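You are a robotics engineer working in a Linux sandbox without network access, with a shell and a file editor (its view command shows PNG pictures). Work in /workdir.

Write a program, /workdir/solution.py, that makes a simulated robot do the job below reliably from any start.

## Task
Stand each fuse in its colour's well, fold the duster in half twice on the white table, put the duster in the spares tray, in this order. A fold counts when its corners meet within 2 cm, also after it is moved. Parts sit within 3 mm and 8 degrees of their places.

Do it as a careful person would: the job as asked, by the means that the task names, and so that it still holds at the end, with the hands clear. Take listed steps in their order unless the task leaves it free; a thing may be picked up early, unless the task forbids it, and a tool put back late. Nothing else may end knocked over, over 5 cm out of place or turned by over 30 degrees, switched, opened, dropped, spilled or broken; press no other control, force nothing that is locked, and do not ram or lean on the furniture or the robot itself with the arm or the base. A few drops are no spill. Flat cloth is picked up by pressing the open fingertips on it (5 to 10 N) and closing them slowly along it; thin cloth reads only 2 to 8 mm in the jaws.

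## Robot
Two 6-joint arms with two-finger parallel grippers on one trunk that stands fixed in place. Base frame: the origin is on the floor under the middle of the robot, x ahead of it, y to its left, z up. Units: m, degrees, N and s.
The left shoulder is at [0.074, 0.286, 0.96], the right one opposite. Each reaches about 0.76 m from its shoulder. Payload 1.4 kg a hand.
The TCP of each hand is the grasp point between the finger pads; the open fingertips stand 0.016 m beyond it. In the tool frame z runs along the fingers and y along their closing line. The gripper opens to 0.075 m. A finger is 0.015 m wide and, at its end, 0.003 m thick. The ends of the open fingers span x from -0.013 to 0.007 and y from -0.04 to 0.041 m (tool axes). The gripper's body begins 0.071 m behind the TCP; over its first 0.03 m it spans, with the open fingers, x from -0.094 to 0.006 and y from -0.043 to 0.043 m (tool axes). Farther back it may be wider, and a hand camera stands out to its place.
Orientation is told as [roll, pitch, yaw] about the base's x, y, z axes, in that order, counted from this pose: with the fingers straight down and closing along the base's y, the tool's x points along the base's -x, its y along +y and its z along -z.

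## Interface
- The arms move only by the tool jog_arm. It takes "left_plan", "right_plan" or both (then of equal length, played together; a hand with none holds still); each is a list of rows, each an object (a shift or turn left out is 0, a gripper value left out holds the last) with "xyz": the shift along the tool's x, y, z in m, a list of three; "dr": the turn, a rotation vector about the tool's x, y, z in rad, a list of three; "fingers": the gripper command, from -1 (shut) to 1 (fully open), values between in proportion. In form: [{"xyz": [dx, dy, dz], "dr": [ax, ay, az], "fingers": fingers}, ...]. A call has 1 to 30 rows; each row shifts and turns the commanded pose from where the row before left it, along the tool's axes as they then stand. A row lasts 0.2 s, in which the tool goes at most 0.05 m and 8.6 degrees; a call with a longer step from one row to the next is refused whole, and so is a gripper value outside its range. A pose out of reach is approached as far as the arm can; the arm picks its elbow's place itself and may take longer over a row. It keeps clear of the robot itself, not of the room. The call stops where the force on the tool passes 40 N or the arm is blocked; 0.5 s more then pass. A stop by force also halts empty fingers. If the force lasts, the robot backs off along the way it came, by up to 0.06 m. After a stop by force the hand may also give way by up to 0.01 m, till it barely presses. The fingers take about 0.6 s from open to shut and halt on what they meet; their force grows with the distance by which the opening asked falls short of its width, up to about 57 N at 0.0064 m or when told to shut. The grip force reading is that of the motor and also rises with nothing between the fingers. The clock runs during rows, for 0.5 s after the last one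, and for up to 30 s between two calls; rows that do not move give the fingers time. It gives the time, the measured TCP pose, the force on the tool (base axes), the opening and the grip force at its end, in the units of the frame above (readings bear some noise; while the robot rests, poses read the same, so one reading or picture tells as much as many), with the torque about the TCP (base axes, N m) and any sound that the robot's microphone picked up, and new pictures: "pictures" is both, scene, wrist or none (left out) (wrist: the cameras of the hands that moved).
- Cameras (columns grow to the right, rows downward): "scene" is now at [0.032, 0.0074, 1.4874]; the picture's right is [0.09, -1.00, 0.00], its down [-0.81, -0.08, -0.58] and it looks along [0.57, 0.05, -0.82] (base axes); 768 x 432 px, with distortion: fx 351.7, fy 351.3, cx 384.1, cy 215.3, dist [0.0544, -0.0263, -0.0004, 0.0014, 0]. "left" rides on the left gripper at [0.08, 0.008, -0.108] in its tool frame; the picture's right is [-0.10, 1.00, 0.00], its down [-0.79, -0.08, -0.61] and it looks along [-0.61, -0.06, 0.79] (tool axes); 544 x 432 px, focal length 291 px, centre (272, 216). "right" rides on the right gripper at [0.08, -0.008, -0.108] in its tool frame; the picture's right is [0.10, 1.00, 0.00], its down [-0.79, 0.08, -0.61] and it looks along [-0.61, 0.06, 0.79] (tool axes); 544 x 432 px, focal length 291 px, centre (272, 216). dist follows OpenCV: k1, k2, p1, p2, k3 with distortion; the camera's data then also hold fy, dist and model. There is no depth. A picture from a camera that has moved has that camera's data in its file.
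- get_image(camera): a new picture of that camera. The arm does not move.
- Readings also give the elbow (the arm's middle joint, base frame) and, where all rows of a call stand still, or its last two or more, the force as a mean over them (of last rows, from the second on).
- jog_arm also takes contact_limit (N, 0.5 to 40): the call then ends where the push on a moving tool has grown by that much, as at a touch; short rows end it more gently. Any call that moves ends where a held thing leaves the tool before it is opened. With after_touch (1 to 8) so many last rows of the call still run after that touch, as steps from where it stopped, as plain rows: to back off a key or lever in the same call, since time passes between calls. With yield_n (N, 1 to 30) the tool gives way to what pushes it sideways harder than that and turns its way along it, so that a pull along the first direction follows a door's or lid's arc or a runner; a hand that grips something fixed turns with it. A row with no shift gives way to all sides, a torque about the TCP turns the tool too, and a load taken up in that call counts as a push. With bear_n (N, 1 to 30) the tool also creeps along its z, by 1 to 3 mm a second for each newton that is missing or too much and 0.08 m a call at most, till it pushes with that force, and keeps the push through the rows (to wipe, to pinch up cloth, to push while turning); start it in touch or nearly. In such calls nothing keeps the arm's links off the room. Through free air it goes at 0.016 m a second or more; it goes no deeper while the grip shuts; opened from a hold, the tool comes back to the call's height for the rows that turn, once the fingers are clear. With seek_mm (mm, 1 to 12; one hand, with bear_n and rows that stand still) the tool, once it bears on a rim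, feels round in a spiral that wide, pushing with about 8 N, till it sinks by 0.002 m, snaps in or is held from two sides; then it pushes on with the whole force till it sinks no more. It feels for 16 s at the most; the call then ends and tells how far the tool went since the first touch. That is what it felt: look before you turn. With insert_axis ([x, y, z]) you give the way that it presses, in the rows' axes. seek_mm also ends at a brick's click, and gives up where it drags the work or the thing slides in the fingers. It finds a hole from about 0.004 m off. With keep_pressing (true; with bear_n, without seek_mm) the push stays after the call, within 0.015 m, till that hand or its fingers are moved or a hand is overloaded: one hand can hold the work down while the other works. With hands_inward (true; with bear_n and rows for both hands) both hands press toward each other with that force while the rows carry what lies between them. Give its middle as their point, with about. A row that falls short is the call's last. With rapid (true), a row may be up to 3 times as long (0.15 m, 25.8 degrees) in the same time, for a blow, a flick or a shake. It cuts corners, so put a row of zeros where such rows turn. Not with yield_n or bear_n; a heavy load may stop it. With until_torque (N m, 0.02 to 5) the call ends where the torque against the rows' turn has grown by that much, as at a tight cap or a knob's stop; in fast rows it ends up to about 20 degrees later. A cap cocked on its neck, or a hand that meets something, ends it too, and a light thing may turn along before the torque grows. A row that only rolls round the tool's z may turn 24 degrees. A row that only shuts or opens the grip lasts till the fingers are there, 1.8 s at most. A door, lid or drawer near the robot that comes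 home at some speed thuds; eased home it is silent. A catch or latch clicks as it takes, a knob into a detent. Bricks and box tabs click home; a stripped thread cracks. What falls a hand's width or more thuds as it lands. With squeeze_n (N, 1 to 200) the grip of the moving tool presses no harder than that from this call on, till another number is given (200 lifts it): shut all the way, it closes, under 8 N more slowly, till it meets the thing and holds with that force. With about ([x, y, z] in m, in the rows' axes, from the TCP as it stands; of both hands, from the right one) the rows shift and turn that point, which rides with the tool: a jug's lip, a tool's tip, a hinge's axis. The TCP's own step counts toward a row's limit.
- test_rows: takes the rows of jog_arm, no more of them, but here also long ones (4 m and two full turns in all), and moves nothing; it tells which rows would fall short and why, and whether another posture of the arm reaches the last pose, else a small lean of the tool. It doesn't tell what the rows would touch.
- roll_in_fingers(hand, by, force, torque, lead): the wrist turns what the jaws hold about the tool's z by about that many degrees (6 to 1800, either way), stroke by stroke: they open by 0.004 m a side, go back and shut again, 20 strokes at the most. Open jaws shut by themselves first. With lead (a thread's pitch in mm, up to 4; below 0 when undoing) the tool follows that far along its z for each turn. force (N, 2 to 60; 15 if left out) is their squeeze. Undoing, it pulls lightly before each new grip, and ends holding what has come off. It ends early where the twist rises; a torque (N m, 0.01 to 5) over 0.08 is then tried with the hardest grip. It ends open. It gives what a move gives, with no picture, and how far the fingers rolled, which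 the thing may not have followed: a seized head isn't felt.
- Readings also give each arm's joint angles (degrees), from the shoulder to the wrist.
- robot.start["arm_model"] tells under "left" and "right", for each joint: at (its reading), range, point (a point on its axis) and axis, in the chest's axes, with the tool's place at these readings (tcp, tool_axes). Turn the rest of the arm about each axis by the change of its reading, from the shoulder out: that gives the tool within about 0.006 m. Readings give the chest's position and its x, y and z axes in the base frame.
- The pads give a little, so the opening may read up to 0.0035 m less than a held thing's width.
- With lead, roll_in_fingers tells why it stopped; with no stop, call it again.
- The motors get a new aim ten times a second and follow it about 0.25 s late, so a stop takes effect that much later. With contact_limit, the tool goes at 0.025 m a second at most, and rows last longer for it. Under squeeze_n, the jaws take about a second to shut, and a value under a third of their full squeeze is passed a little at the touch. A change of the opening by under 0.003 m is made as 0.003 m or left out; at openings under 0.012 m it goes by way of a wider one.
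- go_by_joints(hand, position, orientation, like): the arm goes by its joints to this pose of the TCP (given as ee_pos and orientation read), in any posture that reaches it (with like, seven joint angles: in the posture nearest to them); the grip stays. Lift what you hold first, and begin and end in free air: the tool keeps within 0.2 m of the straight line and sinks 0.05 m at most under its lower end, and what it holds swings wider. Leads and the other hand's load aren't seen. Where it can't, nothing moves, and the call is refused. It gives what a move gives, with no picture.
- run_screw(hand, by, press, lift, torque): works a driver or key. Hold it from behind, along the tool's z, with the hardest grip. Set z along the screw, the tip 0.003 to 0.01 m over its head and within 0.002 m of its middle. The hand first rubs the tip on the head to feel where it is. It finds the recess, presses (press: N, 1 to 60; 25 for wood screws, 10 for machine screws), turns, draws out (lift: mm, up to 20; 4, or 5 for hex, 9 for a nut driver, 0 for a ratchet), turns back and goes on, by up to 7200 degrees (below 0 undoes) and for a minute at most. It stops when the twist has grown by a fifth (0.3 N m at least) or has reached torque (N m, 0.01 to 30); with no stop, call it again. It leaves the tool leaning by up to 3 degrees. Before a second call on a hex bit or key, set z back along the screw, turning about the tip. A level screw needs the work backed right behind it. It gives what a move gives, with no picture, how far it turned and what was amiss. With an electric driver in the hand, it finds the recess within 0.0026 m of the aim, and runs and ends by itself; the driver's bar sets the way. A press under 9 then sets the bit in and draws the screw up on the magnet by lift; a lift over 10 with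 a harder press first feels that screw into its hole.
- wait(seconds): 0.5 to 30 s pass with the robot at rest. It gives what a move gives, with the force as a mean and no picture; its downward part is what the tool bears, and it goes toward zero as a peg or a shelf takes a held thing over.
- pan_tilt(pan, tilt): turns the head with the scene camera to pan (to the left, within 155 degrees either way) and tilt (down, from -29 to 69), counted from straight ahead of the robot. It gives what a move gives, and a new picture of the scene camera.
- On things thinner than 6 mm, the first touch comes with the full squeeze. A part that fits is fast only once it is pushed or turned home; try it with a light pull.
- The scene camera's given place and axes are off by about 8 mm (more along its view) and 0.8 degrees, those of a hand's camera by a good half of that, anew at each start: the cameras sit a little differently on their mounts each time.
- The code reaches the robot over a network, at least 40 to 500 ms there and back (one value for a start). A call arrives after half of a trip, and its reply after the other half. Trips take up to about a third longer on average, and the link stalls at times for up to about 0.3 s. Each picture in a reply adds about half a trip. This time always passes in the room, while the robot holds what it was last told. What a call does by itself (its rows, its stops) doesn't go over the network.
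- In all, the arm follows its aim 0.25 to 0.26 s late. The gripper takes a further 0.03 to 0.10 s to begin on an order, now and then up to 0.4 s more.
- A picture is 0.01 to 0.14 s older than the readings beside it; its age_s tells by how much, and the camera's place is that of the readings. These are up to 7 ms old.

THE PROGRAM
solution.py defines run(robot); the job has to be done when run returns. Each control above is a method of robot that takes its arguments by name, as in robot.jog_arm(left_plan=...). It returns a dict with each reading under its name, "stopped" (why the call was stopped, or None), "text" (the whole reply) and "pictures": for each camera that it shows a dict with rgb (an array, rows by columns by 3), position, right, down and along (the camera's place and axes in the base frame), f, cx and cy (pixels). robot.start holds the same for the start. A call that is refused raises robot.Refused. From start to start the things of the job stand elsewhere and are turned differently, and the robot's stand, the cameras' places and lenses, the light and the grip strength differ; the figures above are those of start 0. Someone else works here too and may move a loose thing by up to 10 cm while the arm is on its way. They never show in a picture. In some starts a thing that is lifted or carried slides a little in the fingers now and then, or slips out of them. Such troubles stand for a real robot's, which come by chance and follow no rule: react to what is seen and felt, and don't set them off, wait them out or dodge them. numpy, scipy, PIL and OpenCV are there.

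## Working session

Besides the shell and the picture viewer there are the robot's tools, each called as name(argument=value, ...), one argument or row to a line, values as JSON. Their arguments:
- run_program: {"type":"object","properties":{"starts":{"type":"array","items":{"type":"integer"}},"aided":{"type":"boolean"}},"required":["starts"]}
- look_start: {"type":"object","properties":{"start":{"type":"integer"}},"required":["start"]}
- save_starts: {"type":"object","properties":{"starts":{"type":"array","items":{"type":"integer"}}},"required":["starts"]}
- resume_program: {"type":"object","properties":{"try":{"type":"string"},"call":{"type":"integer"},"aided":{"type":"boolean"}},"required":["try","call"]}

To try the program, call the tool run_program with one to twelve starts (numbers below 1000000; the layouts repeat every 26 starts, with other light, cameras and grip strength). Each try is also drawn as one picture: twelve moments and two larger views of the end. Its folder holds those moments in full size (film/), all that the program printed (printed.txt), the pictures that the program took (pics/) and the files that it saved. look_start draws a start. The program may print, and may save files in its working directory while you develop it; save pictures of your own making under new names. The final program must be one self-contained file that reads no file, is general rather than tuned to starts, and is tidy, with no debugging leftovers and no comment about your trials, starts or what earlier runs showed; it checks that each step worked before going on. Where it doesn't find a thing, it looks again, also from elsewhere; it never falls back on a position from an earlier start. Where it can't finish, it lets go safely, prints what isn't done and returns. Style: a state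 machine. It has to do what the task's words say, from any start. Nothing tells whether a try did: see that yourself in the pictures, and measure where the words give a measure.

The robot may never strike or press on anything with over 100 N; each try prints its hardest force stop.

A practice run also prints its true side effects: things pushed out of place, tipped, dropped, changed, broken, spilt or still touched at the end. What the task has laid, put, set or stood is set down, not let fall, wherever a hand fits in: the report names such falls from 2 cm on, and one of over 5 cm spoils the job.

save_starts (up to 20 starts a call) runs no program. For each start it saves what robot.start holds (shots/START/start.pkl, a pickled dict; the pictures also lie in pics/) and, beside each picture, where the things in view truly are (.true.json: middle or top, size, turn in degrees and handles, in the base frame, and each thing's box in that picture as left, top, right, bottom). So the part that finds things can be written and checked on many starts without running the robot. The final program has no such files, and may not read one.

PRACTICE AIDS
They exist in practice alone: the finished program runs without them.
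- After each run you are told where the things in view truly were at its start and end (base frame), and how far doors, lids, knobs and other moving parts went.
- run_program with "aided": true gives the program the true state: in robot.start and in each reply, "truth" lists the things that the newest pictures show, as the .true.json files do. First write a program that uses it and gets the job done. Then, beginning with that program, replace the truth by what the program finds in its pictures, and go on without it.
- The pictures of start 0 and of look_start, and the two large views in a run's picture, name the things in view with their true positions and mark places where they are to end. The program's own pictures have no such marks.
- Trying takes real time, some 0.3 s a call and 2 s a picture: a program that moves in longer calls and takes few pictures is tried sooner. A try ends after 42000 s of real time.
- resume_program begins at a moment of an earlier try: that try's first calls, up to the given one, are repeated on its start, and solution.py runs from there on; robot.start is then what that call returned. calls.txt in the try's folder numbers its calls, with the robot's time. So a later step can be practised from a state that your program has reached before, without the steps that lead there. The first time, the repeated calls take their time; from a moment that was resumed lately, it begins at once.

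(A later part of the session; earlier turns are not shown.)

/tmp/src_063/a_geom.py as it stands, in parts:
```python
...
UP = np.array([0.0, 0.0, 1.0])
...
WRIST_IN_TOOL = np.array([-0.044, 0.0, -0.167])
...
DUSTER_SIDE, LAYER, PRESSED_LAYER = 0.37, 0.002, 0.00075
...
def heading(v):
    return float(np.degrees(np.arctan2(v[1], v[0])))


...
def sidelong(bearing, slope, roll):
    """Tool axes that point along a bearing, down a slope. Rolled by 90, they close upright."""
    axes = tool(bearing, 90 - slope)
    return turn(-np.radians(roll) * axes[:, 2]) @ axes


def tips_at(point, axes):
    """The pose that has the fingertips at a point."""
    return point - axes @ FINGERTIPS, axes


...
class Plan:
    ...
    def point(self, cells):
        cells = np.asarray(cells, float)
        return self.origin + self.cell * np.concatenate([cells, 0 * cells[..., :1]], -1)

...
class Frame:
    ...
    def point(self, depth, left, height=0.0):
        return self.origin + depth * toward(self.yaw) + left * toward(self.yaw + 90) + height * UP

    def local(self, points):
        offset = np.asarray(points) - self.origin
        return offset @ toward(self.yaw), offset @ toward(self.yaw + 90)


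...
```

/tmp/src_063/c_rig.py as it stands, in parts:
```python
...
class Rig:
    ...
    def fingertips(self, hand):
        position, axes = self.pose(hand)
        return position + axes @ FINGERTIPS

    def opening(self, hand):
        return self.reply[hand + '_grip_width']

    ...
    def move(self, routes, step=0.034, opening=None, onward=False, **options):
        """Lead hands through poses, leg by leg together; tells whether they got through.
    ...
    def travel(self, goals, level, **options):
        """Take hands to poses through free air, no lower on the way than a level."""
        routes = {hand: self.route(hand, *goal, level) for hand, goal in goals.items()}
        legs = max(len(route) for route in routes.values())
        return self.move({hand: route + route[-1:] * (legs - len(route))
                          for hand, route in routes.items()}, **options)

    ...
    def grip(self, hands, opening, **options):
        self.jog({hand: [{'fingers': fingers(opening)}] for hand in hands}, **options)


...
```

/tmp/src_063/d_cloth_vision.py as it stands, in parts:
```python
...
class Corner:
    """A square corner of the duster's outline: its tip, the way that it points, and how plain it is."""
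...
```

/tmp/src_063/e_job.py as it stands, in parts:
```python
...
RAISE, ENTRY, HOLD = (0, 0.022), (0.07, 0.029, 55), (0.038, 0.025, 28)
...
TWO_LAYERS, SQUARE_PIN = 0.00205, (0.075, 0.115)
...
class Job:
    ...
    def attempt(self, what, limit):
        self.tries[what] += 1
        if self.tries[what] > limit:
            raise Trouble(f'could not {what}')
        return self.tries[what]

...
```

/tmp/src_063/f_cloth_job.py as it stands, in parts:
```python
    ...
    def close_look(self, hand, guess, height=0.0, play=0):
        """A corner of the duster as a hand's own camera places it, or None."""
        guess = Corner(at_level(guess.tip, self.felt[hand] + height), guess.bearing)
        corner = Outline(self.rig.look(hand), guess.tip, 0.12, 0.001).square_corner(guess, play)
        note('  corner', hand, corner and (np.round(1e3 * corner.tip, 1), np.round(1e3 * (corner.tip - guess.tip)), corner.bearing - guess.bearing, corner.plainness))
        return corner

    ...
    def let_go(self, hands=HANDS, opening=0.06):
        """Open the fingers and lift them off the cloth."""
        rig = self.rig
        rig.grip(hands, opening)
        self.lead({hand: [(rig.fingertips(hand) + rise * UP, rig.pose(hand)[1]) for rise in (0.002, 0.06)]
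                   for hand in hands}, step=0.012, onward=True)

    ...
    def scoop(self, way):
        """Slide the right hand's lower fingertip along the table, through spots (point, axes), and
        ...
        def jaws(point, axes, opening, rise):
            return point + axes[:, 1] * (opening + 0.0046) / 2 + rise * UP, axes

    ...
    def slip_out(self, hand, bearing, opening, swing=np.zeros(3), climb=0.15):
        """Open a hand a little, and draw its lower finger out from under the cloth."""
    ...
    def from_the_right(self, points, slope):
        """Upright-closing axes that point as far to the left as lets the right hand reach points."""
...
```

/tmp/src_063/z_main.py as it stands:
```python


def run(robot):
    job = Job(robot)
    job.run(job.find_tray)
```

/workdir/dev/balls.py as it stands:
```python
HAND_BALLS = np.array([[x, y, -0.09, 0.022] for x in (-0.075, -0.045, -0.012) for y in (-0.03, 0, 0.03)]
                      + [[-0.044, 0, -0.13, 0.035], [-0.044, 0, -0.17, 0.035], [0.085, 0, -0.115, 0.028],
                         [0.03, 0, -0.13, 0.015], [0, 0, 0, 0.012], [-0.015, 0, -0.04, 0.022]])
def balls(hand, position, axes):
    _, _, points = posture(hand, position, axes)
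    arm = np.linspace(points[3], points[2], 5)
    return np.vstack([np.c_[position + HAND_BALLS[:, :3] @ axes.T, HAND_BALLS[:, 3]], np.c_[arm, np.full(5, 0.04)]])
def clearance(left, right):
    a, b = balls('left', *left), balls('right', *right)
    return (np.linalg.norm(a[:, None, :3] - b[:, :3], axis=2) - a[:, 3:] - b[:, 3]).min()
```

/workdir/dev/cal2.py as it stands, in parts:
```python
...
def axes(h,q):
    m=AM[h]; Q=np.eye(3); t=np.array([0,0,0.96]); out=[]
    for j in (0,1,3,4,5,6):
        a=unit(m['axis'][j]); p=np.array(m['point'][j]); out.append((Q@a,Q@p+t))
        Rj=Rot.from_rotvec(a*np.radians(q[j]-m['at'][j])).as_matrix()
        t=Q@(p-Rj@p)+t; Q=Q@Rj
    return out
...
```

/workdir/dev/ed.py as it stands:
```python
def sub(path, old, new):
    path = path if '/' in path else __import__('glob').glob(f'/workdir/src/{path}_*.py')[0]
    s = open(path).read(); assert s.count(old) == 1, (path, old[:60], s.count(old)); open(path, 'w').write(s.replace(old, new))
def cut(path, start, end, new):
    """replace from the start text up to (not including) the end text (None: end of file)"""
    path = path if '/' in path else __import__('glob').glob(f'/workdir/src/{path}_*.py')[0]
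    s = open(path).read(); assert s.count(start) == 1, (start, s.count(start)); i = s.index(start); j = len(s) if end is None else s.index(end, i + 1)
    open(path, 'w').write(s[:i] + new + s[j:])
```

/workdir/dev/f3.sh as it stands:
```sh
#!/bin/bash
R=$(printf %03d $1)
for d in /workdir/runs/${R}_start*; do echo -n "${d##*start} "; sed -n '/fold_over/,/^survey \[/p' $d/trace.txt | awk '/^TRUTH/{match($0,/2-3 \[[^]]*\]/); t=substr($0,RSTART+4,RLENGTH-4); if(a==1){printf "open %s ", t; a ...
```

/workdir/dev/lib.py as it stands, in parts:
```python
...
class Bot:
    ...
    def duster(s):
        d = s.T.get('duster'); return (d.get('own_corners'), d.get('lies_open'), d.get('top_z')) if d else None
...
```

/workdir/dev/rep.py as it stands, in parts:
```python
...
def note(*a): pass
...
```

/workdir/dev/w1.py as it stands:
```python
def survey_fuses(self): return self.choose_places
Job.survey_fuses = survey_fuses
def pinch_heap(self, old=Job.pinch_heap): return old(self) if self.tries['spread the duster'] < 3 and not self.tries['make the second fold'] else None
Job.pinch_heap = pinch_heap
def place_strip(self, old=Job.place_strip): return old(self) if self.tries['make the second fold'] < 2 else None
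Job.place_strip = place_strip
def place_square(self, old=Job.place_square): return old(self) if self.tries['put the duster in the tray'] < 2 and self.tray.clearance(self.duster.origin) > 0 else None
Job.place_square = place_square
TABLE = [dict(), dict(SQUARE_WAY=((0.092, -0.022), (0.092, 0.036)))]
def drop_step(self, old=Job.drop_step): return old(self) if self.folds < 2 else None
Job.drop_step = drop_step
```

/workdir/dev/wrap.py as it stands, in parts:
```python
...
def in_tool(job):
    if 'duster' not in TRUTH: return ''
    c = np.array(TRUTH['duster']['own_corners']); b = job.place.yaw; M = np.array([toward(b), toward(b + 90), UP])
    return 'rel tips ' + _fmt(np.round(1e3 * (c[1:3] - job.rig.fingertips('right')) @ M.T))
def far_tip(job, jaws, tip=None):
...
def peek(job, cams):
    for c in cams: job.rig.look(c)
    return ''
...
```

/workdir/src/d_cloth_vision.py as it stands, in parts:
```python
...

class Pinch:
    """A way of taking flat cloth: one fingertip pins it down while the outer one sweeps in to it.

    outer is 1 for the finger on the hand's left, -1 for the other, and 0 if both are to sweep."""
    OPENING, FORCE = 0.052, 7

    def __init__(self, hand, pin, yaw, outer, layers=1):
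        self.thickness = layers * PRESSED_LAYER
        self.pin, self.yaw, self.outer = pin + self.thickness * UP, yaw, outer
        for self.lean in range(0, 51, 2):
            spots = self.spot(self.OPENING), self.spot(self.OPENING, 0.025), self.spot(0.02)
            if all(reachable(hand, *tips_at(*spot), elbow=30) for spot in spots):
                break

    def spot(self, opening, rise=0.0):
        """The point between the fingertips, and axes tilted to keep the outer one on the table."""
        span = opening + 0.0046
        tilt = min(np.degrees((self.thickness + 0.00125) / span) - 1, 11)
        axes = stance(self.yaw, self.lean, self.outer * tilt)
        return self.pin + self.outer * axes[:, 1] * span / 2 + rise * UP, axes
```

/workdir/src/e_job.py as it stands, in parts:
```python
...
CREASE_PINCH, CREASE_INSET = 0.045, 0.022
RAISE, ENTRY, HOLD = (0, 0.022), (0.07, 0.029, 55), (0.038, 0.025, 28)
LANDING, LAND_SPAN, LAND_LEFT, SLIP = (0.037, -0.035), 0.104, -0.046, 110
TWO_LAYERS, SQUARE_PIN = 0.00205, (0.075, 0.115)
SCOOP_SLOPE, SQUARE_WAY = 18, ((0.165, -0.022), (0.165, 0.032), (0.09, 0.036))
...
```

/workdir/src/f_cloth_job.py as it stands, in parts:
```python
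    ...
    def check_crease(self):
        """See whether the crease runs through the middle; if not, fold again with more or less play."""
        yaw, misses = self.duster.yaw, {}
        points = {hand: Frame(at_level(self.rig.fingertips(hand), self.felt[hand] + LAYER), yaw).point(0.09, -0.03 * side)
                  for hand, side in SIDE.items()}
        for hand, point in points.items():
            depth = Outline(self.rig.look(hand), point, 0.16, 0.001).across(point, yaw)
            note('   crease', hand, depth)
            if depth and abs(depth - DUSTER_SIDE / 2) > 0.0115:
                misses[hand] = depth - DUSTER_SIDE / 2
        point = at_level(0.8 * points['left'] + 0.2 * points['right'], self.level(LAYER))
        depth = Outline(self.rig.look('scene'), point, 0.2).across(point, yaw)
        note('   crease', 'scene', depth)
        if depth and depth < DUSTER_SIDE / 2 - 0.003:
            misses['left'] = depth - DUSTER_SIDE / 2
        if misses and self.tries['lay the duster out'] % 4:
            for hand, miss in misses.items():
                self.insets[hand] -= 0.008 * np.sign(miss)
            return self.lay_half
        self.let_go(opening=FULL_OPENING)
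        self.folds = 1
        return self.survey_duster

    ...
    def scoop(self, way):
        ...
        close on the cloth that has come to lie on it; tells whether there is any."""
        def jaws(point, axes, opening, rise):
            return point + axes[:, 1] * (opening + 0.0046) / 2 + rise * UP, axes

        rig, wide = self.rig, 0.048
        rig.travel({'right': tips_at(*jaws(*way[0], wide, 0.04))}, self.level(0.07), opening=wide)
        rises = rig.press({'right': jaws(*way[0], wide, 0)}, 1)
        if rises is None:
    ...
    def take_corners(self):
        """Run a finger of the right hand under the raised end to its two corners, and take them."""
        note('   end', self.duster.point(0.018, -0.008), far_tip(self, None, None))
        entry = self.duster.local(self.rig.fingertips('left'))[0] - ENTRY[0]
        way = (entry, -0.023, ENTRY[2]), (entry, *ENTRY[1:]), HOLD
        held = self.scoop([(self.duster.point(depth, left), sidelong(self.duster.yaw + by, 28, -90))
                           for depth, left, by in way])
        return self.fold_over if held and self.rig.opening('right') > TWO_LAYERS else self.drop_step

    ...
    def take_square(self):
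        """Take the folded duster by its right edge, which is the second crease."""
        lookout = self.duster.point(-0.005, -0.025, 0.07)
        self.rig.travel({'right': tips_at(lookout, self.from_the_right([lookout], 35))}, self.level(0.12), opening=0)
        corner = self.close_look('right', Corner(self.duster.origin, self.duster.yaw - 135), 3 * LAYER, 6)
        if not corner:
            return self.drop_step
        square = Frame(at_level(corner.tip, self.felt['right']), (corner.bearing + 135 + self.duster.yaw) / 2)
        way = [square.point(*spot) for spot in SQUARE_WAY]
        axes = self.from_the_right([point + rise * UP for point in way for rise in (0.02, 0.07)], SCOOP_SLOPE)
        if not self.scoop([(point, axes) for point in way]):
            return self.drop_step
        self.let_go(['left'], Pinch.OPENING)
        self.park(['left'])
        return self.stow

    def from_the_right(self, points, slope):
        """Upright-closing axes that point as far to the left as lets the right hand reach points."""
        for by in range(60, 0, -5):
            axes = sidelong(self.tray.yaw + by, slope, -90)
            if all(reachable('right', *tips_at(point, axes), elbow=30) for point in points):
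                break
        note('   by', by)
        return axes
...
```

```bash
cd /workdir && cat > /tmp/e1.py <<'EOF'
from ed import *
sub('f', """        note('   end', self.duster.point(0.018, -0.008), far_tip(self, None, None))
        entry = self.duster.local(self.rig.fingertips('left'))[0] - ENTRY[0]
        way = (entry, -0.023, ENTRY[2]), (entry, *ENTRY[1:]), HOLD
        held = self.scoop([(self.duster.point(depth, left), sidelong(self.duster.yaw + by, 28, -90))
                           for depth, left, by in way])
""", """        end = self.duster
        corner = self.close_look('right', Corner(end.point(0.015, 0.003), end.yaw - 135), 2 * LAYER, 12)
        drawn = np.clip(end.local(corner.tip)[0], 0.008, 0.045) if corner else 0.018
        note('   end', end.point(drawn, -0.008), far_tip(self, None, None), drawn)
        entry = end.local(self.rig.fingertips('left'))[0] - ENTRY[0]
        way = (entry, -0.023, ENTRY[2]), (entry, *ENTRY[1:]), (drawn + HOLD[0], *HOLD[1:])
        held = self.scoop([(end.point(depth, left), sidelong(end.yaw + by, 28, -90)) for depth, left, by in way])
""")
sub('e', "(0.038, 0.025, 28)", "(0.02, 0.025, 28)")
sub('e', "(0.037, -0.035), 0.104", "(0.039, -0.035), 0.106")
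sub('f', "if depth and depth < DUSTER_SIDE / 2 - 0.003:", "if depth and depth < DUSTER_SIDE / 2 - 0.001:")
sub('f', """        def jaws(point, axes, opening, rise):
            return point + axes[:, 1] * (opening + 0.0046) / 2 + rise * UP, axes

""", "")
sub('d', "class Pinch:", '''def jaws(point, axes, opening, rise):
    """The point between the fingertips, and their axes, where the lower one is over a point."""
    return point + axes[:, 1] * (opening + 0.0046) / 2 + rise * UP, axes


class Pinch:''')
sub('f', """        if not self.scoop([(point, axes) for point in way]):
            return self.drop_step
        self.let_go(['left'], Pinch.OPENING)
""", """        self.scoop([(point, axes) for point in way])
        if rig.opening('right') > 0.007:
            lower = jaws(rig.fingertips('right'), -axes, rig.opening('right'), 0)[0]
            steep = self.from_the_right([lower + 0.01 * UP], 38)
            rig.move({'right': [tips_at(*jaws(lower, *stage, 0)) for stage in ((axes, 0.02), (steep, 0.02), (steep, 0.008))]},
                     step=0.004, opening=[0.02, 0.02, 0])
            rig.grip(['right'], 0)
            note('   closed', {'right': (round(1e3 * rig.opening('right'), 1), 0)}, peek(self, ['right']), in_tool(self))
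        if not FOUR_LAYERS < rig.opening('right') < 0.016:
            self.slip_out('right', heading(axes @ WRIST_IN_TOOL), 0.02)
            return self.take_square if self.attempt('take up the folded duster', 8) % 3 else self.drop_step
        self.let_go(['left'], Pinch.OPENING)
""")
sub('f', """        lookout = self.duster.point(-0.005, -0.025, 0.07)
        self.rig.travel(""", """        rig, lookout = self.rig, self.duster.point(-0.005, -0.025, 0.07)
        rig.travel(""")
sub('e', "TWO_LAYERS, SQUARE_PIN = 0.00205, (0.075, 0.115)", "TWO_LAYERS, FOUR_LAYERS, SQUARE_PIN = 0.00205, 0.0032, (0.075, 0.115)")
EOF
PYTHONPATH=/workdir/dev python /tmp/e1.py && sed -i 's/^TABLE = .*/TABLE = [dict()]/' dev/w1.py && cat dev/build.py && python dev/build.py && V=0 python dev/mock.py 3 c | tail -5
```

```text
"""build.py [final] | [resume=RUN:CALL] [start=state] [stop=state] [extra=file]"""
import sys,glob,re,ast,pickle
opt=dict((a.split('=',1)+[''])[:2] for a in sys.argv[1:])
parts=[open(f).read() for f in sorted(glob.glob('/workdir/src/[a-y]_*.py'))]
src=''.join(parts)
if 'final' in opt:
    src+=open('/workdir/src/z_main.py').read()
    drop=set()
    for n in ast.walk(ast.parse(src)):
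        if isinstance(n,ast.Expr) and isinstance(n.value,ast.Call) and getattr(n.value.func,'id','')=='note': drop|=set(range(n.lineno,n.end_lineno+1))
    src=''.join(l for i,l in enumerate(src.splitlines(True),1) if i not in drop)
else:
    if 'extra' in opt: src+=''.join('\n'+open('/workdir/dev/'+f+'.py').read() for f in opt['extra'].split(','))
    blobs={}
    for item in filter(None,opt.get('resume','').split(',')):
        r,c=item.split(':'); d=(glob.glob(f'/workdir/runs/{r}') or glob.glob(f'/workdir/runs/{r}*'))[0]
        rows=[l.split() for l in open(d+'/states.txt')]
        row=[x for x in rows if (x[0]==c or x[1]==c)][-1 if c.isdigit() else 0]; call=int(row[0])
        L=pickle.load(open(d+'/log.pkl','rb')); call=max([k for k in L if k<=call and 'clock' in L[k][2]] or [call]); key=L[call][2]['clock'] if call in L else float(row[3])
        blobs[key]=(call,row[2]); print('resume',d[9:],'call',call,row[1])
    src+=open('/workdir/dev/wrap.py').read()+f"\nRESUME={blobs!r}\nSTART_STATE={opt.get('start')!r}\nSTOP_STATE={opt.get('stop')!r}\nVARIANT={opt.get('v')!r}\n"
compile(src,'solution.py','exec'); open('/workdir/solution.py','w').write(src); print(len(src.splitlines()),'lines')
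1862 lines
The job is done.
time 16.367095232009888
```

```bash
cd /workdir && tail -n +3 dev/w1.py > dev/w2.py && cat dev/w2.py | head -3 && python dev/build.py extra=w2 && cat dev/wrap.py | head -80
```

```text
def pinch_heap(self, old=Job.pinch_heap): return old(self) if self.tries['spread the duster'] < 3 and not self.tries['make the second fold'] else None
Job.pinch_heap = pinch_heap
def place_strip(self, old=Job.place_strip): return old(self) if self.tries['make the second fold'] < 2 else None
1872 lines


# ---- development wrapper
import pickle, base64, time, zlib, traceback
np.set_printoptions(precision=4, suppress=True, linewidth=200)
def _fmt(a):
    if isinstance(a, (float, np.floating)): return '%.4g' % a
    if isinstance(a, np.ndarray): return '[' + ' '.join(_fmt(x) if a.ndim > 1 else '%g' % round(float(x), 4) for x in a) + ']'
    if isinstance(a, dict): return '{' + ', '.join(f'{k}: {_fmt(v)}' for k, v in a.items()) + '}'
    if isinstance(a, (list, tuple)): return '(' + ', '.join(_fmt(v) for v in a) + ')'
    return str(a)
def note(*a):
    with open('trace.txt', 'a') as f: f.write(' '.join(_fmt(x) for x in a) + '\n')
TRUTH = {}
def in_tool(job):
    if 'duster' not in TRUTH: return ''
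    c = np.array(TRUTH['duster']['own_corners']); b = job.place.yaw; M = np.array([toward(b), toward(b + 90), UP])
    return 'rel tips ' + _fmt(np.round(1e3 * (c[1:3] - job.rig.fingertips('right')) @ M.T))
def far_tip(job, jaws, tip=None):
    b = job.place.yaw; M = np.array([toward(b), toward(b + 90), UP])
    if tip is None:
        v = job.rig.look('right')
        if job.folds == 2: return ''
        tip = Outline(v, at_level(job.place.point(0.02, 0.02), job.felt['right'] + LAYER), 0.1, 0.001).farthest(b - 135).tip
    if 'duster' not in TRUTH: return ''
    c = np.array(TRUTH['duster']['own_corners'])[2]; low = job.rig.fingertips('right') - job.rig.pose('right')[1][:, 1] * (job.rig.opening('right') + 0.0046) / 2
    return 'seen-true ' + _fmt(np.round(1e3 * M @ (tip - c))) + (' true-tip ' + _fmt(np.round(1e3 * M @ (c - low))) if jaws else '')
LAST = [None]
def truth_note(b):
    if LAST[0] == TRUTH['duster']['own_corners']: return
    LAST[0] = TRUTH['duster']['own_corners']
    t = TRUTH['duster']; c = np.array(t['own_corners']); M = np.array([toward(b), toward(b + 90), UP])
    rel = lambda i, j: np.round(1e3 * M @ (c[i] - c[j])).astype(int)
    note('TRUTH', np.round(1e3 * (c - [0, 0, 0.74])).astype(int), 'top', round(1e3 * (t.get('top_z') - 0.74)), '| 0-3', rel(0, 3), '1-2', rel(1, 2), '2-3', rel(2, 3), 'spread', round(1e3 * max(np.linalg.norm(a - b) for a in c for b in c)))
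def peek(job, cams):
    for c in cams: job.rig.look(c)
    return ''
class Spy:
    def __init__(s, robot, n=0):
        s._r, s.n, s.start, s.Refused, s.log, s.rig = robot, n, robot.start, robot.Refused, {}, None
        for t in robot.start.get('truth') or []: TRUTH[t['name']] = t
    def __getattr__(s, name):
        def call(**kw):
            s.n += 1
            r = getattr(s._r, name)(**kw)
            for c, p in (r.get('pictures') or {}).items(): cv2.imwrite(f'p{s.n:03d}{c[0]}.png', p['rgb'][:, :, ::-1]); note(f'  #{s.n} pic {c}')
            for t in r.get('truth') or []:
                TRUTH[t['name']] = t
                if t['name'] == 'duster' and s.job.place: truth_note(s.job.place.yaw if s.job.folds else s.job.bench.yaw)
            s.log[s.n] = (name, kw, {k: ({c: {a: b for a, b in p.items() if a != 'rgb'} for c, p in v.items()} if k == 'pictures' else v) for k, v in r.items()})
            extra = [l[:170] for l in r['text'].split('\n') if l and not any(l.startswith(k) for k in ('clock', 'left_', 'right_', 'chest', 'head', 'left joints', 'right joints'))]
            if name == 'jog_arm' and extra: note(f'  #{s.n} !', *extra)
            return r
        return call
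def run(robot):
    call, blob = RESUME[min(RESUME, key=lambda t: abs(t - robot.start['clock']))] if RESUME else (0, '')
    spy = Spy(robot, call); job = spy.job = Job(spy); state = 'find_tray'
    if 'TABLE' in globals():
        import os, re
        m = re.search(r'start(\d+)', os.getcwd()); v = TABLE[int(m[1]) // 26 % len(TABLE) if m else int(os.environ.get('V', 0))]; globals().update(v); note('variant', v)
    if RESUME:
        state, saved, rig = _load(blob)
        job.__dict__.update(saved); job.rig.__dict__.update(rig)
    state = START_STATE or state
    def traced(f):
        def g():
            note(f"#{spy.n} t={job.rig.reply['clock']:.0f} {f.__name__}")
            with open('states.txt', 'a') as out: out.write(f'{spy.n} {f.__name__} ' + _dump((f.__name__, {k: v for k, v in job.__dict__.items() if k != 'rig' and not callable(v)}, {k: v for k, v in job.rig.__dict__.items() if k not in ('robot', 'reply')})) + f" {job.rig.reply['clock']}\n")
            if f.__name__ == STOP_STATE: return None
            nxt = f()
            return nxt and traced(nxt)
        return g
    try: job.run(traced(getattr(job, state)))
    except Exception as e: note(traceback.format_exc()); print('CRASH', repr(e)[:200])
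    finally: pickle.dump(spy.log, open('log.pkl', 'wb'))
import io
class _P(pickle.Pickler):
    def persistent_id(s, o):
        return o.__name__ if isinstance(o, type) and globals().get(o.__name__) is o and o.__module__ == Job.__module__ else None
    def reducer_override(s, o):
```

run_program(
  starts=[442,444,449,451,452,455,457,458,459,462,463,464],
  aided=true,
)

```text
start 442: the program ran to its end; ended at 600 s after 318 calls; force stops 0; side effects: none; picture: runs/064_start442/film.png
truly, at the start (base frame, m): green spare fuse middle [0.397, -0.263, 0.769], turned -96.0 degrees; red spare fuse middle [0.496, -0.064, 0.769], turned -45.0 degrees; blue spare fuse middle [0.402, -0.377, 0.769], turned -85.0 degrees; yellow spare fuse middle [0.382, -0.162, 0.769], turned -106.0 degrees; white spare fuse middle [0.405, -0.336, 0.769], turned -78.0 degrees; duster middle [0.502, 0.25, 0.762], its own corners [[0.434, 0.33, 0.741], [0.428, 0.2, 0.768], [0.493, 0.147, 0.741], [0.597, 0.379, 0.741]], 29% lying open; white table top [0.581, 0.05, 0.74], turned -77.0 degrees; spares tray top [0.642, -0.243, 0.744], turned -77.0 degrees
truly, at the end (base frame, m): green spare fuse middle [0.465, -0.177, 0.773], turned -96.0 degrees; red spare fuse middle [0.477, -0.228, 0.773], turned -4.0 degrees; blue spare fuse middle [0.488, -0.277, 0.773], turned -86.0 degrees; yellow spare fuse middle [0.499, -0.327, 0.773], turned -106.0 degrees; white spare fuse middle [0.51, -0.377, 0.773], turned -128.0 degrees; duster middle [0.64, -0.254, 0.749], its own corners [[0.558, -0.167, 0.747], [0.562, -0.157, 0.746], [0.561, -0.157, 0.749], [0.559, -0.169, 0.745]], 25% lying open; white table top [0.581, 0.05, 0.74], turned -77.0 degrees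; spares tray top [0.642, -0.243, 0.744], turned -77.0 degrees; spares tray middle [0.612, -0.25, 0.755], turned -77.0 degrees
The job is done.

start 444: the program ran to its end; ended at 506 s after 293 calls; force stops 0; side effects: none; picture: runs/064_start444/film.png
truly, at the start (base frame, m): green spare fuse middle [0.388, -0.235, 0.769], turned -63.0 degrees; red spare fuse middle [0.471, -0.045, 0.769], turned -35.0 degrees; blue spare fuse middle [0.535, -0.426, 0.769], turned -95.0 degrees; yellow spare fuse middle [0.379, -0.176, 0.769], turned -88.0 degrees; white spare fuse middle [0.423, -0.347, 0.769], turned -59.0 degrees; duster middle [0.492, 0.272, 0.762], its own corners [[0.421, 0.349, 0.741], [0.42, 0.219, 0.768], [0.487, 0.169, 0.741], [0.581, 0.404, 0.741]], 29% lying open; white table top [0.579, 0.076, 0.74], turned -75.0 degrees; spares tray top [0.653, -0.215, 0.744], turned -75.0 degrees; spares tray middle [0.623, -0.223, 0.755], turned -75.0 degrees
truly, at the end (base frame, m): green spare fuse middle [0.474, -0.157, 0.773], turned -62.0 degrees; red spare fuse middle [0.487, -0.206, 0.773], turned -24.0 degrees; blue spare fuse middle [0.501, -0.256, 0.773], turned -105.0 degrees; yellow spare fuse middle [0.513, -0.305, 0.773], turned -89.0 degrees; white spare fuse middle [0.526, -0.355, 0.773], turned -60.0 degrees; duster middle [0.649, -0.223, 0.749], its own corners [[0.572, -0.13, 0.747], [0.571, -0.126, 0.748], [0.569, -0.131, 0.759], [0.571, -0.13, 0.745]], 25% lying open; white table top [0.579, 0.076, 0.74], turned -75.0 degrees; spares tray top [0.653, -0.215, 0.744], turned -75.0 degrees; spares tray middle [0.623, -0.223, 0.755], turned -75.0 degrees
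The job is done.

start 449: the program ran to its end; ended at 503 s after 271 calls; force stops 0; side effects: none; picture: runs/064_start449/film.png
truly, at the start (base frame, m): green spare fuse middle [0.346, -0.268, 0.769], turned -77.0 degrees; red spare fuse middle [0.345, -0.072, 0.769], turned -89.0 degrees; blue spare fuse middle [0.474, -0.442, 0.769], turned -98.0 degrees; yellow spare fuse middle [0.299, -0.18, 0.769], turned -73.0 degrees; white spare fuse middle [0.337, -0.315, 0.769], turned -67.0 degrees; duster middle [0.425, 0.256, 0.762], its own corners [[0.354, 0.333, 0.741], [0.354, 0.203, 0.768], [0.421, 0.153, 0.741], [0.514, 0.389, 0.741]], 29% lying open; white table top [0.513, 0.06, 0.74], turned -75.0 degrees; spares tray top [0.589, -0.23, 0.744], turned -75.0 degrees; spares tray middle [0.559, -0.238, 0.755], turned -75.0 degrees
truly, at the end (base frame, m): green spare fuse middle [0.409, -0.172, 0.773], turned -108.0 degrees; red spare fuse middle [0.422, -0.223, 0.773], turned -89.0 degrees; blue spare fuse middle [0.436, -0.271, 0.773], turned -98.0 degrees; yellow spare fuse middle [0.449, -0.32, 0.773], turned -92.0 degrees; white spare fuse middle [0.463, -0.37, 0.773], turned -67.0 degrees; duster middle [0.584, -0.244, 0.751], its own corners [[0.49, -0.184, 0.745], [0.483, -0.154, 0.745], [0.482, -0.163, 0.754], [0.497, -0.18, 0.745]], 26% lying open; white table top [0.513, 0.06, 0.74], turned -75.0 degrees; spares tray top [0.589, -0.23, 0.744], turned -75.0 degrees; spares tray middle [0.559, -0.238, 0.755], turned -75.0 degrees
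The job is done.

start 451: the program ran to its end; ended at 611 s after 362 calls; force stops 0; side effects: none; picture: runs/064_start451/film.png
truly, at the start (base frame, m): green spare fuse middle [0.271, -0.331, 0.769], turned -81.0 degrees; red spare fuse middle [0.283, -0.128, 0.769], turned -116.0 degrees; blue spare fuse middle [0.303, -0.453, 0.769], turned -103.0 degrees; yellow spare fuse middle [0.26, -0.198, 0.769], turned -113.0 degrees; white spare fuse middle [0.3, -0.408, 0.769], turned -74.0 degrees; duster middle [0.437, 0.182, 0.762], its own corners [[0.376, 0.267, 0.741], [0.359, 0.138, 0.768], [0.42, 0.08, 0.741], [0.542, 0.303, 0.741]], 29% lying open; white table top [0.5, -0.024, 0.74], turned -82.0 degrees; spares tray top [0.538, -0.321, 0.744], turned -82.0 degrees; spares tray middle [0.507, -0.326, 0.755], turned -82.0 degrees
truly, at the end (base frame, m): green spare fuse middle [0.367, -0.242, 0.773], turned -121.0 degrees; red spare fuse middle [0.375, -0.292, 0.773], turned -146.0 degrees; blue spare fuse middle [0.382, -0.343, 0.773], turned -105.0 degrees; yellow spare fuse middle [0.389, -0.394, 0.773], turned -163.0 degrees; white spare fuse middle [0.397, -0.445, 0.773], turned -125.0 degrees; duster middle [0.54, -0.328, 0.749], its own corners [[0.444, -0.269, 0.746], [0.44, -0.243, 0.745], [0.439, -0.242, 0.746], [0.443, -0.271, 0.745]], 26% lying open; white table top [0.5, -0.024, 0.74], turned -82.0 degrees; spares tray top [0.538, -0.321, 0.744], turned -82.0 degrees; spares tray middle [0.508, -0.326, 0.755], turned -82.0 degrees
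The job is done.

start 452: the program ran to its end; ended at 484 s after 271 calls; force stops 0; side effects: none; picture: runs/064_start452/film.png
truly, at the start (base frame, m): green spare fuse middle [0.333, -0.297, 0.769], turned -60.0 degrees; red spare fuse middle [0.296, -0.118, 0.769], turned -77.0 degrees; blue spare fuse middle [0.362, -0.415, 0.769], turned -109.0 degrees; yellow spare fuse middle [0.31, -0.249, 0.769], turned -71.0 degrees; white spare fuse middle [0.34, -0.364, 0.769], turned -54.0 degrees; duster middle [0.413, 0.233, 0.762], its own corners [[0.342, 0.309, 0.741], [0.342, 0.179, 0.768], [0.41, 0.129, 0.741], [0.502, 0.366, 0.741]], 29% lying open; white table top [0.501, 0.037, 0.74], turned -75.0 degrees; spares tray top [0.577, -0.254, 0.744], turned -75.0 degrees; spares tray middle [0.547, -0.262, 0.755], turned -75.0 degrees
truly, at the end (base frame, m): green spare fuse middle [0.397, -0.197, 0.773], turned -29.0 degrees; red spare fuse middle [0.411, -0.245, 0.773], turned -77.0 degrees; blue spare fuse middle [0.424, -0.296, 0.773], turned -78.0 degrees; yellow spare fuse middle [0.438, -0.344, 0.773], turned -70.0 degrees; white spare fuse middle [0.452, -0.393, 0.773], turned -54.0 degrees; duster middle [0.572, -0.26, 0.749], its own corners [[0.488, -0.174, 0.748], [0.476, -0.187, 0.745], [0.473, -0.185, 0.746], [0.49, -0.173, 0.745]], 26% lying open; white table top [0.501, 0.037, 0.74], turned -75.0 degrees; spares tray top [0.577, -0.254, 0.744], turned -75.0 degrees; spares tray middle [0.547, -0.262, 0.755], turned -75.0 degrees
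The job is done.

start 455: the program ran to its end; ended at 655 s after 324 calls; force stops 0; side effects: none; picture: runs/064_start455/film.png
truly, at the start (base frame, m): green spare fuse middle [0.347, -0.313, 0.769], turned -78.0 degrees; red spare fuse middle [0.381, -0.116, 0.769], turned -55.0 degrees; blue spare fuse middle [0.384, -0.422, 0.769], turned -68.0 degrees; yellow spare fuse middle [0.3, -0.123, 0.769], turned -52.0 degrees; white spare fuse middle [0.33, -0.269, 0.769], turned -44.0 degrees; duster middle [0.439, 0.206, 0.762], its own corners [[0.367, 0.283, 0.741], [0.368, 0.153, 0.768], [0.435, 0.103, 0.741], [0.528, 0.339, 0.741]], 29% lying open; white table top [0.527, 0.011, 0.74], turned -75.0 degrees; spares tray top [0.603, -0.28, 0.744], turned -75.0 degrees; spares tray middle [0.573, -0.288, 0.755], turned -75.0 degrees
truly, at the end (base frame, m): green spare fuse middle [0.423, -0.222, 0.773], turned -38.0 degrees; red spare fuse middle [0.437, -0.272, 0.773], turned -54.0 degrees; blue spare fuse middle [0.451, -0.321, 0.773], turned -68.0 degrees; yellow spare fuse middle [0.464, -0.37, 0.773], turned -52.0 degrees; white spare fuse middle [0.477, -0.42, 0.773], turned -44.0 degrees; duster middle [0.601, -0.288, 0.748], its own corners [[0.528, -0.193, 0.747], [0.526, -0.19, 0.748], [0.523, -0.192, 0.751], [0.525, -0.192, 0.745]], 25% lying open; white table top [0.527, 0.011, 0.74], turned -75.0 degrees; spares tray top [0.603, -0.28, 0.744], turned -75.0 degrees; spares tray middle [0.573, -0.288, 0.755], turned -75.0 degrees
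The job is done.

start 457: the program ran to its end; ended at 407 s after 232 calls; force stops 0; side effects: none; picture: runs/064_start457/film.png
truly, at the start (base frame, m): green spare fuse middle [0.32, -0.288, 0.769], turned -56.0 degrees; red spare fuse middle [0.3, -0.082, 0.769], turned -102.0 degrees; blue spare fuse middle [0.361, -0.422, 0.769], turned -104.0 degrees; yellow spare fuse middle [0.318, -0.231, 0.769], turned -62.0 degrees; white spare fuse middle [0.347, -0.367, 0.769], turned -88.0 degrees; duster middle [0.415, 0.23, 0.762], its own corners [[0.344, 0.307, 0.741], [0.344, 0.177, 0.768], [0.411, 0.127, 0.741], [0.504, 0.363, 0.741]], 29% lying open; white table top [0.503, 0.034, 0.74], turned -75.0 degrees; spares tray top [0.578, -0.256, 0.744], turned -75.0 degrees; spares tray middle [0.548, -0.264, 0.755], turned -75.0 degrees
truly, at the end (base frame, m): green spare fuse middle [0.398, -0.199, 0.773], turned -56.0 degrees; red spare fuse middle [0.411, -0.248, 0.773], turned -103.0 degrees; blue spare fuse middle [0.426, -0.297, 0.773], turned -105.0 degrees; yellow spare fuse middle [0.439, -0.346, 0.773], turned -63.0 degrees; white spare fuse middle [0.452, -0.397, 0.773], turned -79.0 degrees; duster middle [0.415, 0.23, 0.762], its own corners [[0.344, 0.307, 0.741], [0.344, 0.177, 0.768], [0.411, 0.127, 0.741], [0.504, 0.363, 0.741]], 29% lying open; white table top [0.503, 0.034, 0.74], turned -75.0 degrees; spares tray top [0.578, -0.256, 0.744], turned -75.0 degrees; spares tray middle [0.548, -0.264, 0.755], turned -75.0 degrees
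Not done: fold the duster twice; put the duster in the tray

start 458: the program ran to its end; ended at 556 s after 297 calls; force stops 0; side effects: none; picture: runs/064_start458/film.png
truly, at the start (base frame, m): green spare fuse middle [0.306, -0.284, 0.769], turned -70.0 degrees; red spare fuse middle [0.279, -0.124, 0.769], turned -102.0 degrees; blue spare fuse middle [0.499, -0.452, 0.769], turned -71.0 degrees; yellow spare fuse middle [0.332, -0.216, 0.769], turned -81.0 degrees; white spare fuse middle [0.342, -0.345, 0.769], turned -86.0 degrees; duster middle [0.42, 0.24, 0.762], its own corners [[0.349, 0.317, 0.741], [0.347, 0.187, 0.768], [0.414, 0.136, 0.741], [0.51, 0.371, 0.741]], 29% lying open; white table top [0.505, 0.043, 0.74], turned -75.0 degrees; spares tray top [0.576, -0.249, 0.744], turned -75.0 degrees; spares tray middle [0.546, -0.257, 0.755], turned -75.0 degrees
truly, at the end (base frame, m): green spare fuse middle [0.397, -0.189, 0.773], turned -70.0 degrees; red spare fuse middle [0.41, -0.239, 0.773], turned -136.0 degrees; blue spare fuse middle [0.423, -0.289, 0.773], turned -69.0 degrees; yellow spare fuse middle [0.436, -0.337, 0.773], turned -82.0 degrees; white spare fuse middle [0.448, -0.387, 0.773], turned -87.0 degrees; duster middle [0.571, -0.26, 0.749], its own corners [[0.48, -0.183, 0.746], [0.473, -0.184, 0.747], [0.473, -0.184, 0.757], [0.476, -0.19, 0.745]], 25% lying open; white table top [0.505, 0.043, 0.74], turned -75.0 degrees; spares tray top [0.576, -0.249, 0.744], turned -75.0 degrees; spares tray middle [0.546, -0.257, 0.755], turned -75.0 degrees
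The job is done.

start 459: the program ran to its end; ended at 619 s after 301 calls; force stops 0; side effects: none; picture: runs/064_start459/film.png
truly, at the start (base frame, m): green spare fuse middle [0.344, -0.306, 0.769], turned -85.0 degrees; red spare fuse middle [0.368, -0.11, 0.769], turned -98.0 degrees; blue spare fuse middle [0.382, -0.433, 0.769], turned -71.0 degrees; yellow spare fuse middle [0.324, -0.259, 0.769], turned -60.0 degrees; white spare fuse middle [0.365, -0.375, 0.769], turned -80.0 degrees; duster middle [0.441, 0.207, 0.762], its own corners [[0.371, 0.285, 0.741], [0.369, 0.155, 0.768], [0.436, 0.104, 0.741], [0.532, 0.338, 0.741]], 29% lying open; white table top [0.526, 0.01, 0.74], turned -76.0 degrees; spares tray top [0.597, -0.282, 0.744], turned -76.0 degrees; spares tray middle [0.567, -0.29, 0.755], turned -76.0 degrees
truly, at the end (base frame, m): green spare fuse middle [0.418, -0.222, 0.773], turned -45.0 degrees; red spare fuse middle [0.431, -0.271, 0.773], turned -96.0 degrees; blue spare fuse middle [0.443, -0.32, 0.773], turned -69.0 degrees; yellow spare fuse middle [0.456, -0.37, 0.773], turned -60.0 degrees; white spare fuse middle [0.469, -0.42, 0.773], turned -80.0 degrees; duster middle [0.594, -0.286, 0.749], its own corners [[0.502, -0.212, 0.747], [0.5, -0.205, 0.748], [0.498, -0.206, 0.75], [0.503, -0.213, 0.745]], 25% lying open; white table top [0.526, 0.01, 0.74], turned -76.0 degrees; spares tray top [0.597, -0.282, 0.744], turned -76.0 degrees; spares tray middle [0.567, -0.29, 0.755], turned -76.0 degrees
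The job is done.

start 462: the program ran to its end; ended at 459 s after 267 calls; force stops 0; side effects: none; picture: runs/064_start462/film.png
truly, at the start (base frame, m): green spare fuse middle [0.308, -0.295, 0.769], turned -72.0 degrees; red spare fuse middle [0.418, -0.094, 0.769], turned -107.0 degrees; blue spare fuse middle [0.345, -0.399, 0.769], turned -73.0 degrees; yellow spare fuse middle [0.317, -0.187, 0.769], turned -72.0 degrees; white spare fuse middle [0.325, -0.34, 0.769], turned -91.0 degrees; duster middle [0.437, 0.219, 0.762], its own corners [[0.37, 0.3, 0.741], [0.363, 0.17, 0.768], [0.428, 0.116, 0.741], [0.533, 0.347, 0.741]], 29% lying open; white table top [0.515, 0.019, 0.74], turned -78.0 degrees; spares tray top [0.575, -0.275, 0.744], turned -78.0 degrees; spares tray middle [0.545, -0.281, 0.755], turned -78.0 degrees
truly, at the end (base frame, m): green spare fuse middle [0.398, -0.208, 0.773], turned -72.0 degrees; red spare fuse middle [0.41, -0.259, 0.773], turned -107.0 degrees; blue spare fuse middle [0.42, -0.309, 0.773], turned -73.0 degrees; yellow spare fuse middle [0.431, -0.358, 0.773], turned -71.0 degrees; white spare fuse middle [0.442, -0.408, 0.773], turned -51.0 degrees; duster middle [0.567, -0.279, 0.75], its own corners [[0.487, -0.19, 0.747], [0.461, -0.207, 0.745], [0.458, -0.208, 0.746], [0.491, -0.19, 0.745]], 26% lying open; white table top [0.515, 0.019, 0.74], turned -78.0 degrees; spares tray top [0.575, -0.275, 0.744], turned -78.0 degrees; spares tray middle [0.545, -0.281, 0.755], turned -78.0 degrees
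The job is done.

start 463: the program ran to its end; ended at 150 s after 87 calls; force stops 0; side effects: none; picture: runs/064_start463/film.png
truly, at the start (base frame, m): green spare fuse middle [0.276, -0.317, 0.769], turned -78.0 degrees; red spare fuse middle [0.29, -0.129, 0.769], turned -100.0 degrees; blue spare fuse middle [0.366, -0.521, 0.769], turned -104.0 degrees; yellow spare fuse middle [0.236, -0.159, 0.769], turned -85.0 degrees; white spare fuse middle [0.257, -0.412, 0.769], turned -71.0 degrees; duster middle [0.447, 0.17, 0.762], its own corners [[0.39, 0.258, 0.741], [0.367, 0.13, 0.768], [0.424, 0.069, 0.741], [0.558, 0.285, 0.741]], 29% lying open; white table top [0.497, -0.039, 0.74], turned -85.0 degrees; spares tray top [0.519, -0.338, 0.744], turned -85.0 degrees; spares tray middle [0.488, -0.341, 0.755], turned -85.0 degrees
truly, at the end (base frame, m): green spare fuse middle [0.352, -0.249, 0.773], turned -129.0 degrees; red spare fuse middle [0.357, -0.3, 0.773], turned -130.0 degrees; blue spare fuse middle [0.362, -0.352, 0.773], turned -105.0 degrees; yellow spare fuse middle [0.236, -0.159, 0.769], turned -85.0 degrees; white spare fuse middle [0.257, -0.412, 0.769], turned -71.0 degrees; duster middle [0.447, 0.17, 0.762], its own corners [[0.39, 0.258, 0.741], [0.367, 0.13, 0.768], [0.424, 0.069, 0.741], [0.558, 0.285, 0.741]], 29% lying open; white table top [0.497, -0.039, 0.74], turned -85.0 degrees; spares tray top [0.519, -0.338, 0.744], turned -85.0 degrees; spares tray middle [0.488, -0.341, 0.755], turned -85.0 degrees
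Stopped: the yellow fuse is out of reach
Not done: stand the fuses in their wells; fold the duster twice; put the duster in the tray

start 464: the program ran to its end; ended at 516 s after 309 calls; force stops 0; side effects: none; picture: runs/064_start464/film.png
truly, at the start (base frame, m): green spare fuse middle [0.356, -0.258, 0.769], turned -73.0 degrees; red spare fuse middle [0.36, -0.096, 0.769], turned -88.0 degrees; blue spare fuse middle [0.412, -0.395, 0.769], turned -78.0 degrees; yellow spare fuse middle [0.344, -0.151, 0.769], turned -85.0 degrees; white spare fuse middle [0.382, -0.335, 0.769], turned -79.0 degrees; duster middle [0.438, 0.271, 0.762], its own corners [[0.364, 0.345, 0.741], [0.368, 0.215, 0.768], [0.437, 0.167, 0.741], [0.523, 0.406, 0.741]], 29% lying open; white table top [0.531, 0.077, 0.74], turned -73.0 degrees; spares tray top [0.614, -0.211, 0.744], turned -73.0 degrees; spares tray middle [0.584, -0.22, 0.755], turned -73.0 degrees
truly, at the end (base frame, m): green spare fuse middle [0.433, -0.158, 0.773], turned -62.0 degrees; red spare fuse middle [0.447, -0.208, 0.773], turned -88.0 degrees; blue spare fuse middle [0.463, -0.256, 0.773], turned -68.0 degrees; yellow spare fuse middle [0.477, -0.306, 0.773], turned -85.0 degrees; white spare fuse middle [0.492, -0.355, 0.773], turned -70.0 degrees; duster middle [0.613, -0.218, 0.748], its own corners [[0.527, -0.133, 0.746], [0.523, -0.134, 0.748], [0.522, -0.134, 0.751], [0.528, -0.132, 0.745]], 26% lying open; white table top [0.531, 0.077, 0.74], turned -73.0 degrees; spares tray top [0.614, -0.211, 0.744], turned -73.0 degrees; spares tray middle [0.584, -0.22, 0.755], turned -73.0 degrees
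The job is done.
```

```bash
cd /workdir && cat dev/f5.py | head -30 && python dev/f5.py 064 && dev/f3.sh 064 | cut -c1-200
```

```text
"""offsets (top half - bottom half, in the tray's axes) and spread along the carry"""
exec(open('/workdir/dev/rep.py').read())
for T in tries(*sys.argv[1:]):
    S={r[1]:int(r[0]) for r in T.states[::-1]}
    if 'take_square' not in S: continue
    tray=T.job('take_square').tray; M=np.array([toward(tray.yaw),toward(tray.yaw+90)])
    def f(n):
        c=T.corners(n)
        if c is None: return '-'
        return f"{mm(M@(c[1]+c[2]-c[0]-c[3])/2)}{round(1e3*max(np.linalg.norm(a-b) for a in c for b in c))}".replace('[ ','[')
    o=[T.start]+([f(S['place_square'])] if 'place_square' in S else [])+['placed',f(S['take_square']+2)]
    if 'stow' in S:
        n=S['stow']; sc=T.pics('t=.* stow','scene')[1]
        o+=['bit',round(1e3*T.at(n).opening('right'),1),f(n),'moved',mm(M@(T.corners(n)[3]-T.corners(S['take_square']+2)[3])),'drawn',f(sc[0]),round(1e3*T.at(sc[0]).opening('right'),1),'end',f(max(T.log))]
        c=T.corners(max(T.log)); o+=['at',mm(tray.local(c[3])),'z',mm(c[:,2]-.74)]
    print(*o)
442 [1 13]16 placed [2 12]16 bit 4.9 [1 13]17 moved [0 1] drawn [4 10]12 3.6 end [5 10]13 at [101  85] z [7 6 9 5]
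444 [-1  0]28 placed [-1  1]28 bit 6.3 [-1  2]27 moved [-1  1] drawn [-1 -1]12 6.3 end [-1  2]14 at [112  99] z [ 7  8 19  5]
449 [-10  22]28 placed [-8 24]28 bit 6.6 [-8 24]28 moved [0 1] drawn [-4 19]32 6.6 end [-4 26]31 at [98 69] z [ 5  5 14  5]
451 [-8 21]24 placed [-4 23]25 bit 3.4 [-4 23]24 moved [0 1] drawn [-1 28]29 3.4 end [0 28]29 at [82 61] z [6 5 6 5]
452 [-10 -26]32 placed [-17 -23]33 bit 6.6 [-19 -20]32 moved [0 2] drawn [-17  -7]21 6.5 end [-17  -9]21 at [ 99 102] z [8 5 6 5]
455 [-2  2]6 placed [-2  3]6 bit 4.3 [-3  3]7 moved [0 2] drawn [-2 -1]11 4.3 end [-2  2]6 at [103  99] z [ 7  8 11  5]
458 [-6  4]15 placed [-6  3]15 bit 6.6 [-7  4]14 moved [1 4] drawn [-5  3]12 6.4 end [-4  4]14 at [93 85] z [ 6  7 17  5]
459 [-1  0]6 placed [-4  3]11 bit 3.9 [-4  6]13 moved [0 0] drawn [-2  6]8 3.9 end [-2  8]10 at [93 87] z [ 7  8 10  5]
462 [-27 -40]51 placed [-30 -37]50 bit 6.4 [-32 -34]49 moved [0 2] drawn [-31 -10]38 6.4 end [-32 -12]38 at [102 106] z [7 5 6 5]
464 [-6 -5]10 placed [-7 -4]10 bit 6.3 [-7 -3]10 moved [0 2] drawn [-5  0]9 6.3 end [-5  0]9 at [106  96] z [ 6  8 11  5]
313 landed [5 -4 51] alone [8 -2 51] open [6 0 50] end [-6 11 12]
315 landed [14 -4 47] alone [19 5 47] open [11 7 43] end [1 11 4]
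316 landed [5 -18 50] alone [5 -21 49] open [-1 -15 42] end [-6 -13 2]
317 landed [8 -7 52] alone [9 -9 52] open [8 -1 45] end [1 8 12]
318 landed [14 2 38] alone [20 13 38] open [14 8 36] end [6 14 3]
320 landed [10 -5 48] alone [10 -5 48] open [11 0 44] end [4 5 15]
321 landed [2 -1 42] alone [1 7 40] open [-1 14 33] end [-4 17 -1]
323 landed [-20 5 56] alone [-38 1 54] open [-43 1 45] end [-51 -3 5]
324 landed [3 -25 52] alone [4 -25 52] open [-8 -23 27] end [-12 -18 6]
326 landed [12 -27 36] alone [7 -19 34] open [8 0 33] end [-1 5 8]
330 landed [9 -10 50] alone [9 -10 50] open [5 -2 42] end [-5 2 3]
331 landed [9 -12 44] alone [9 -12 44] open [5 -11 41] end [2 -4 16]
```

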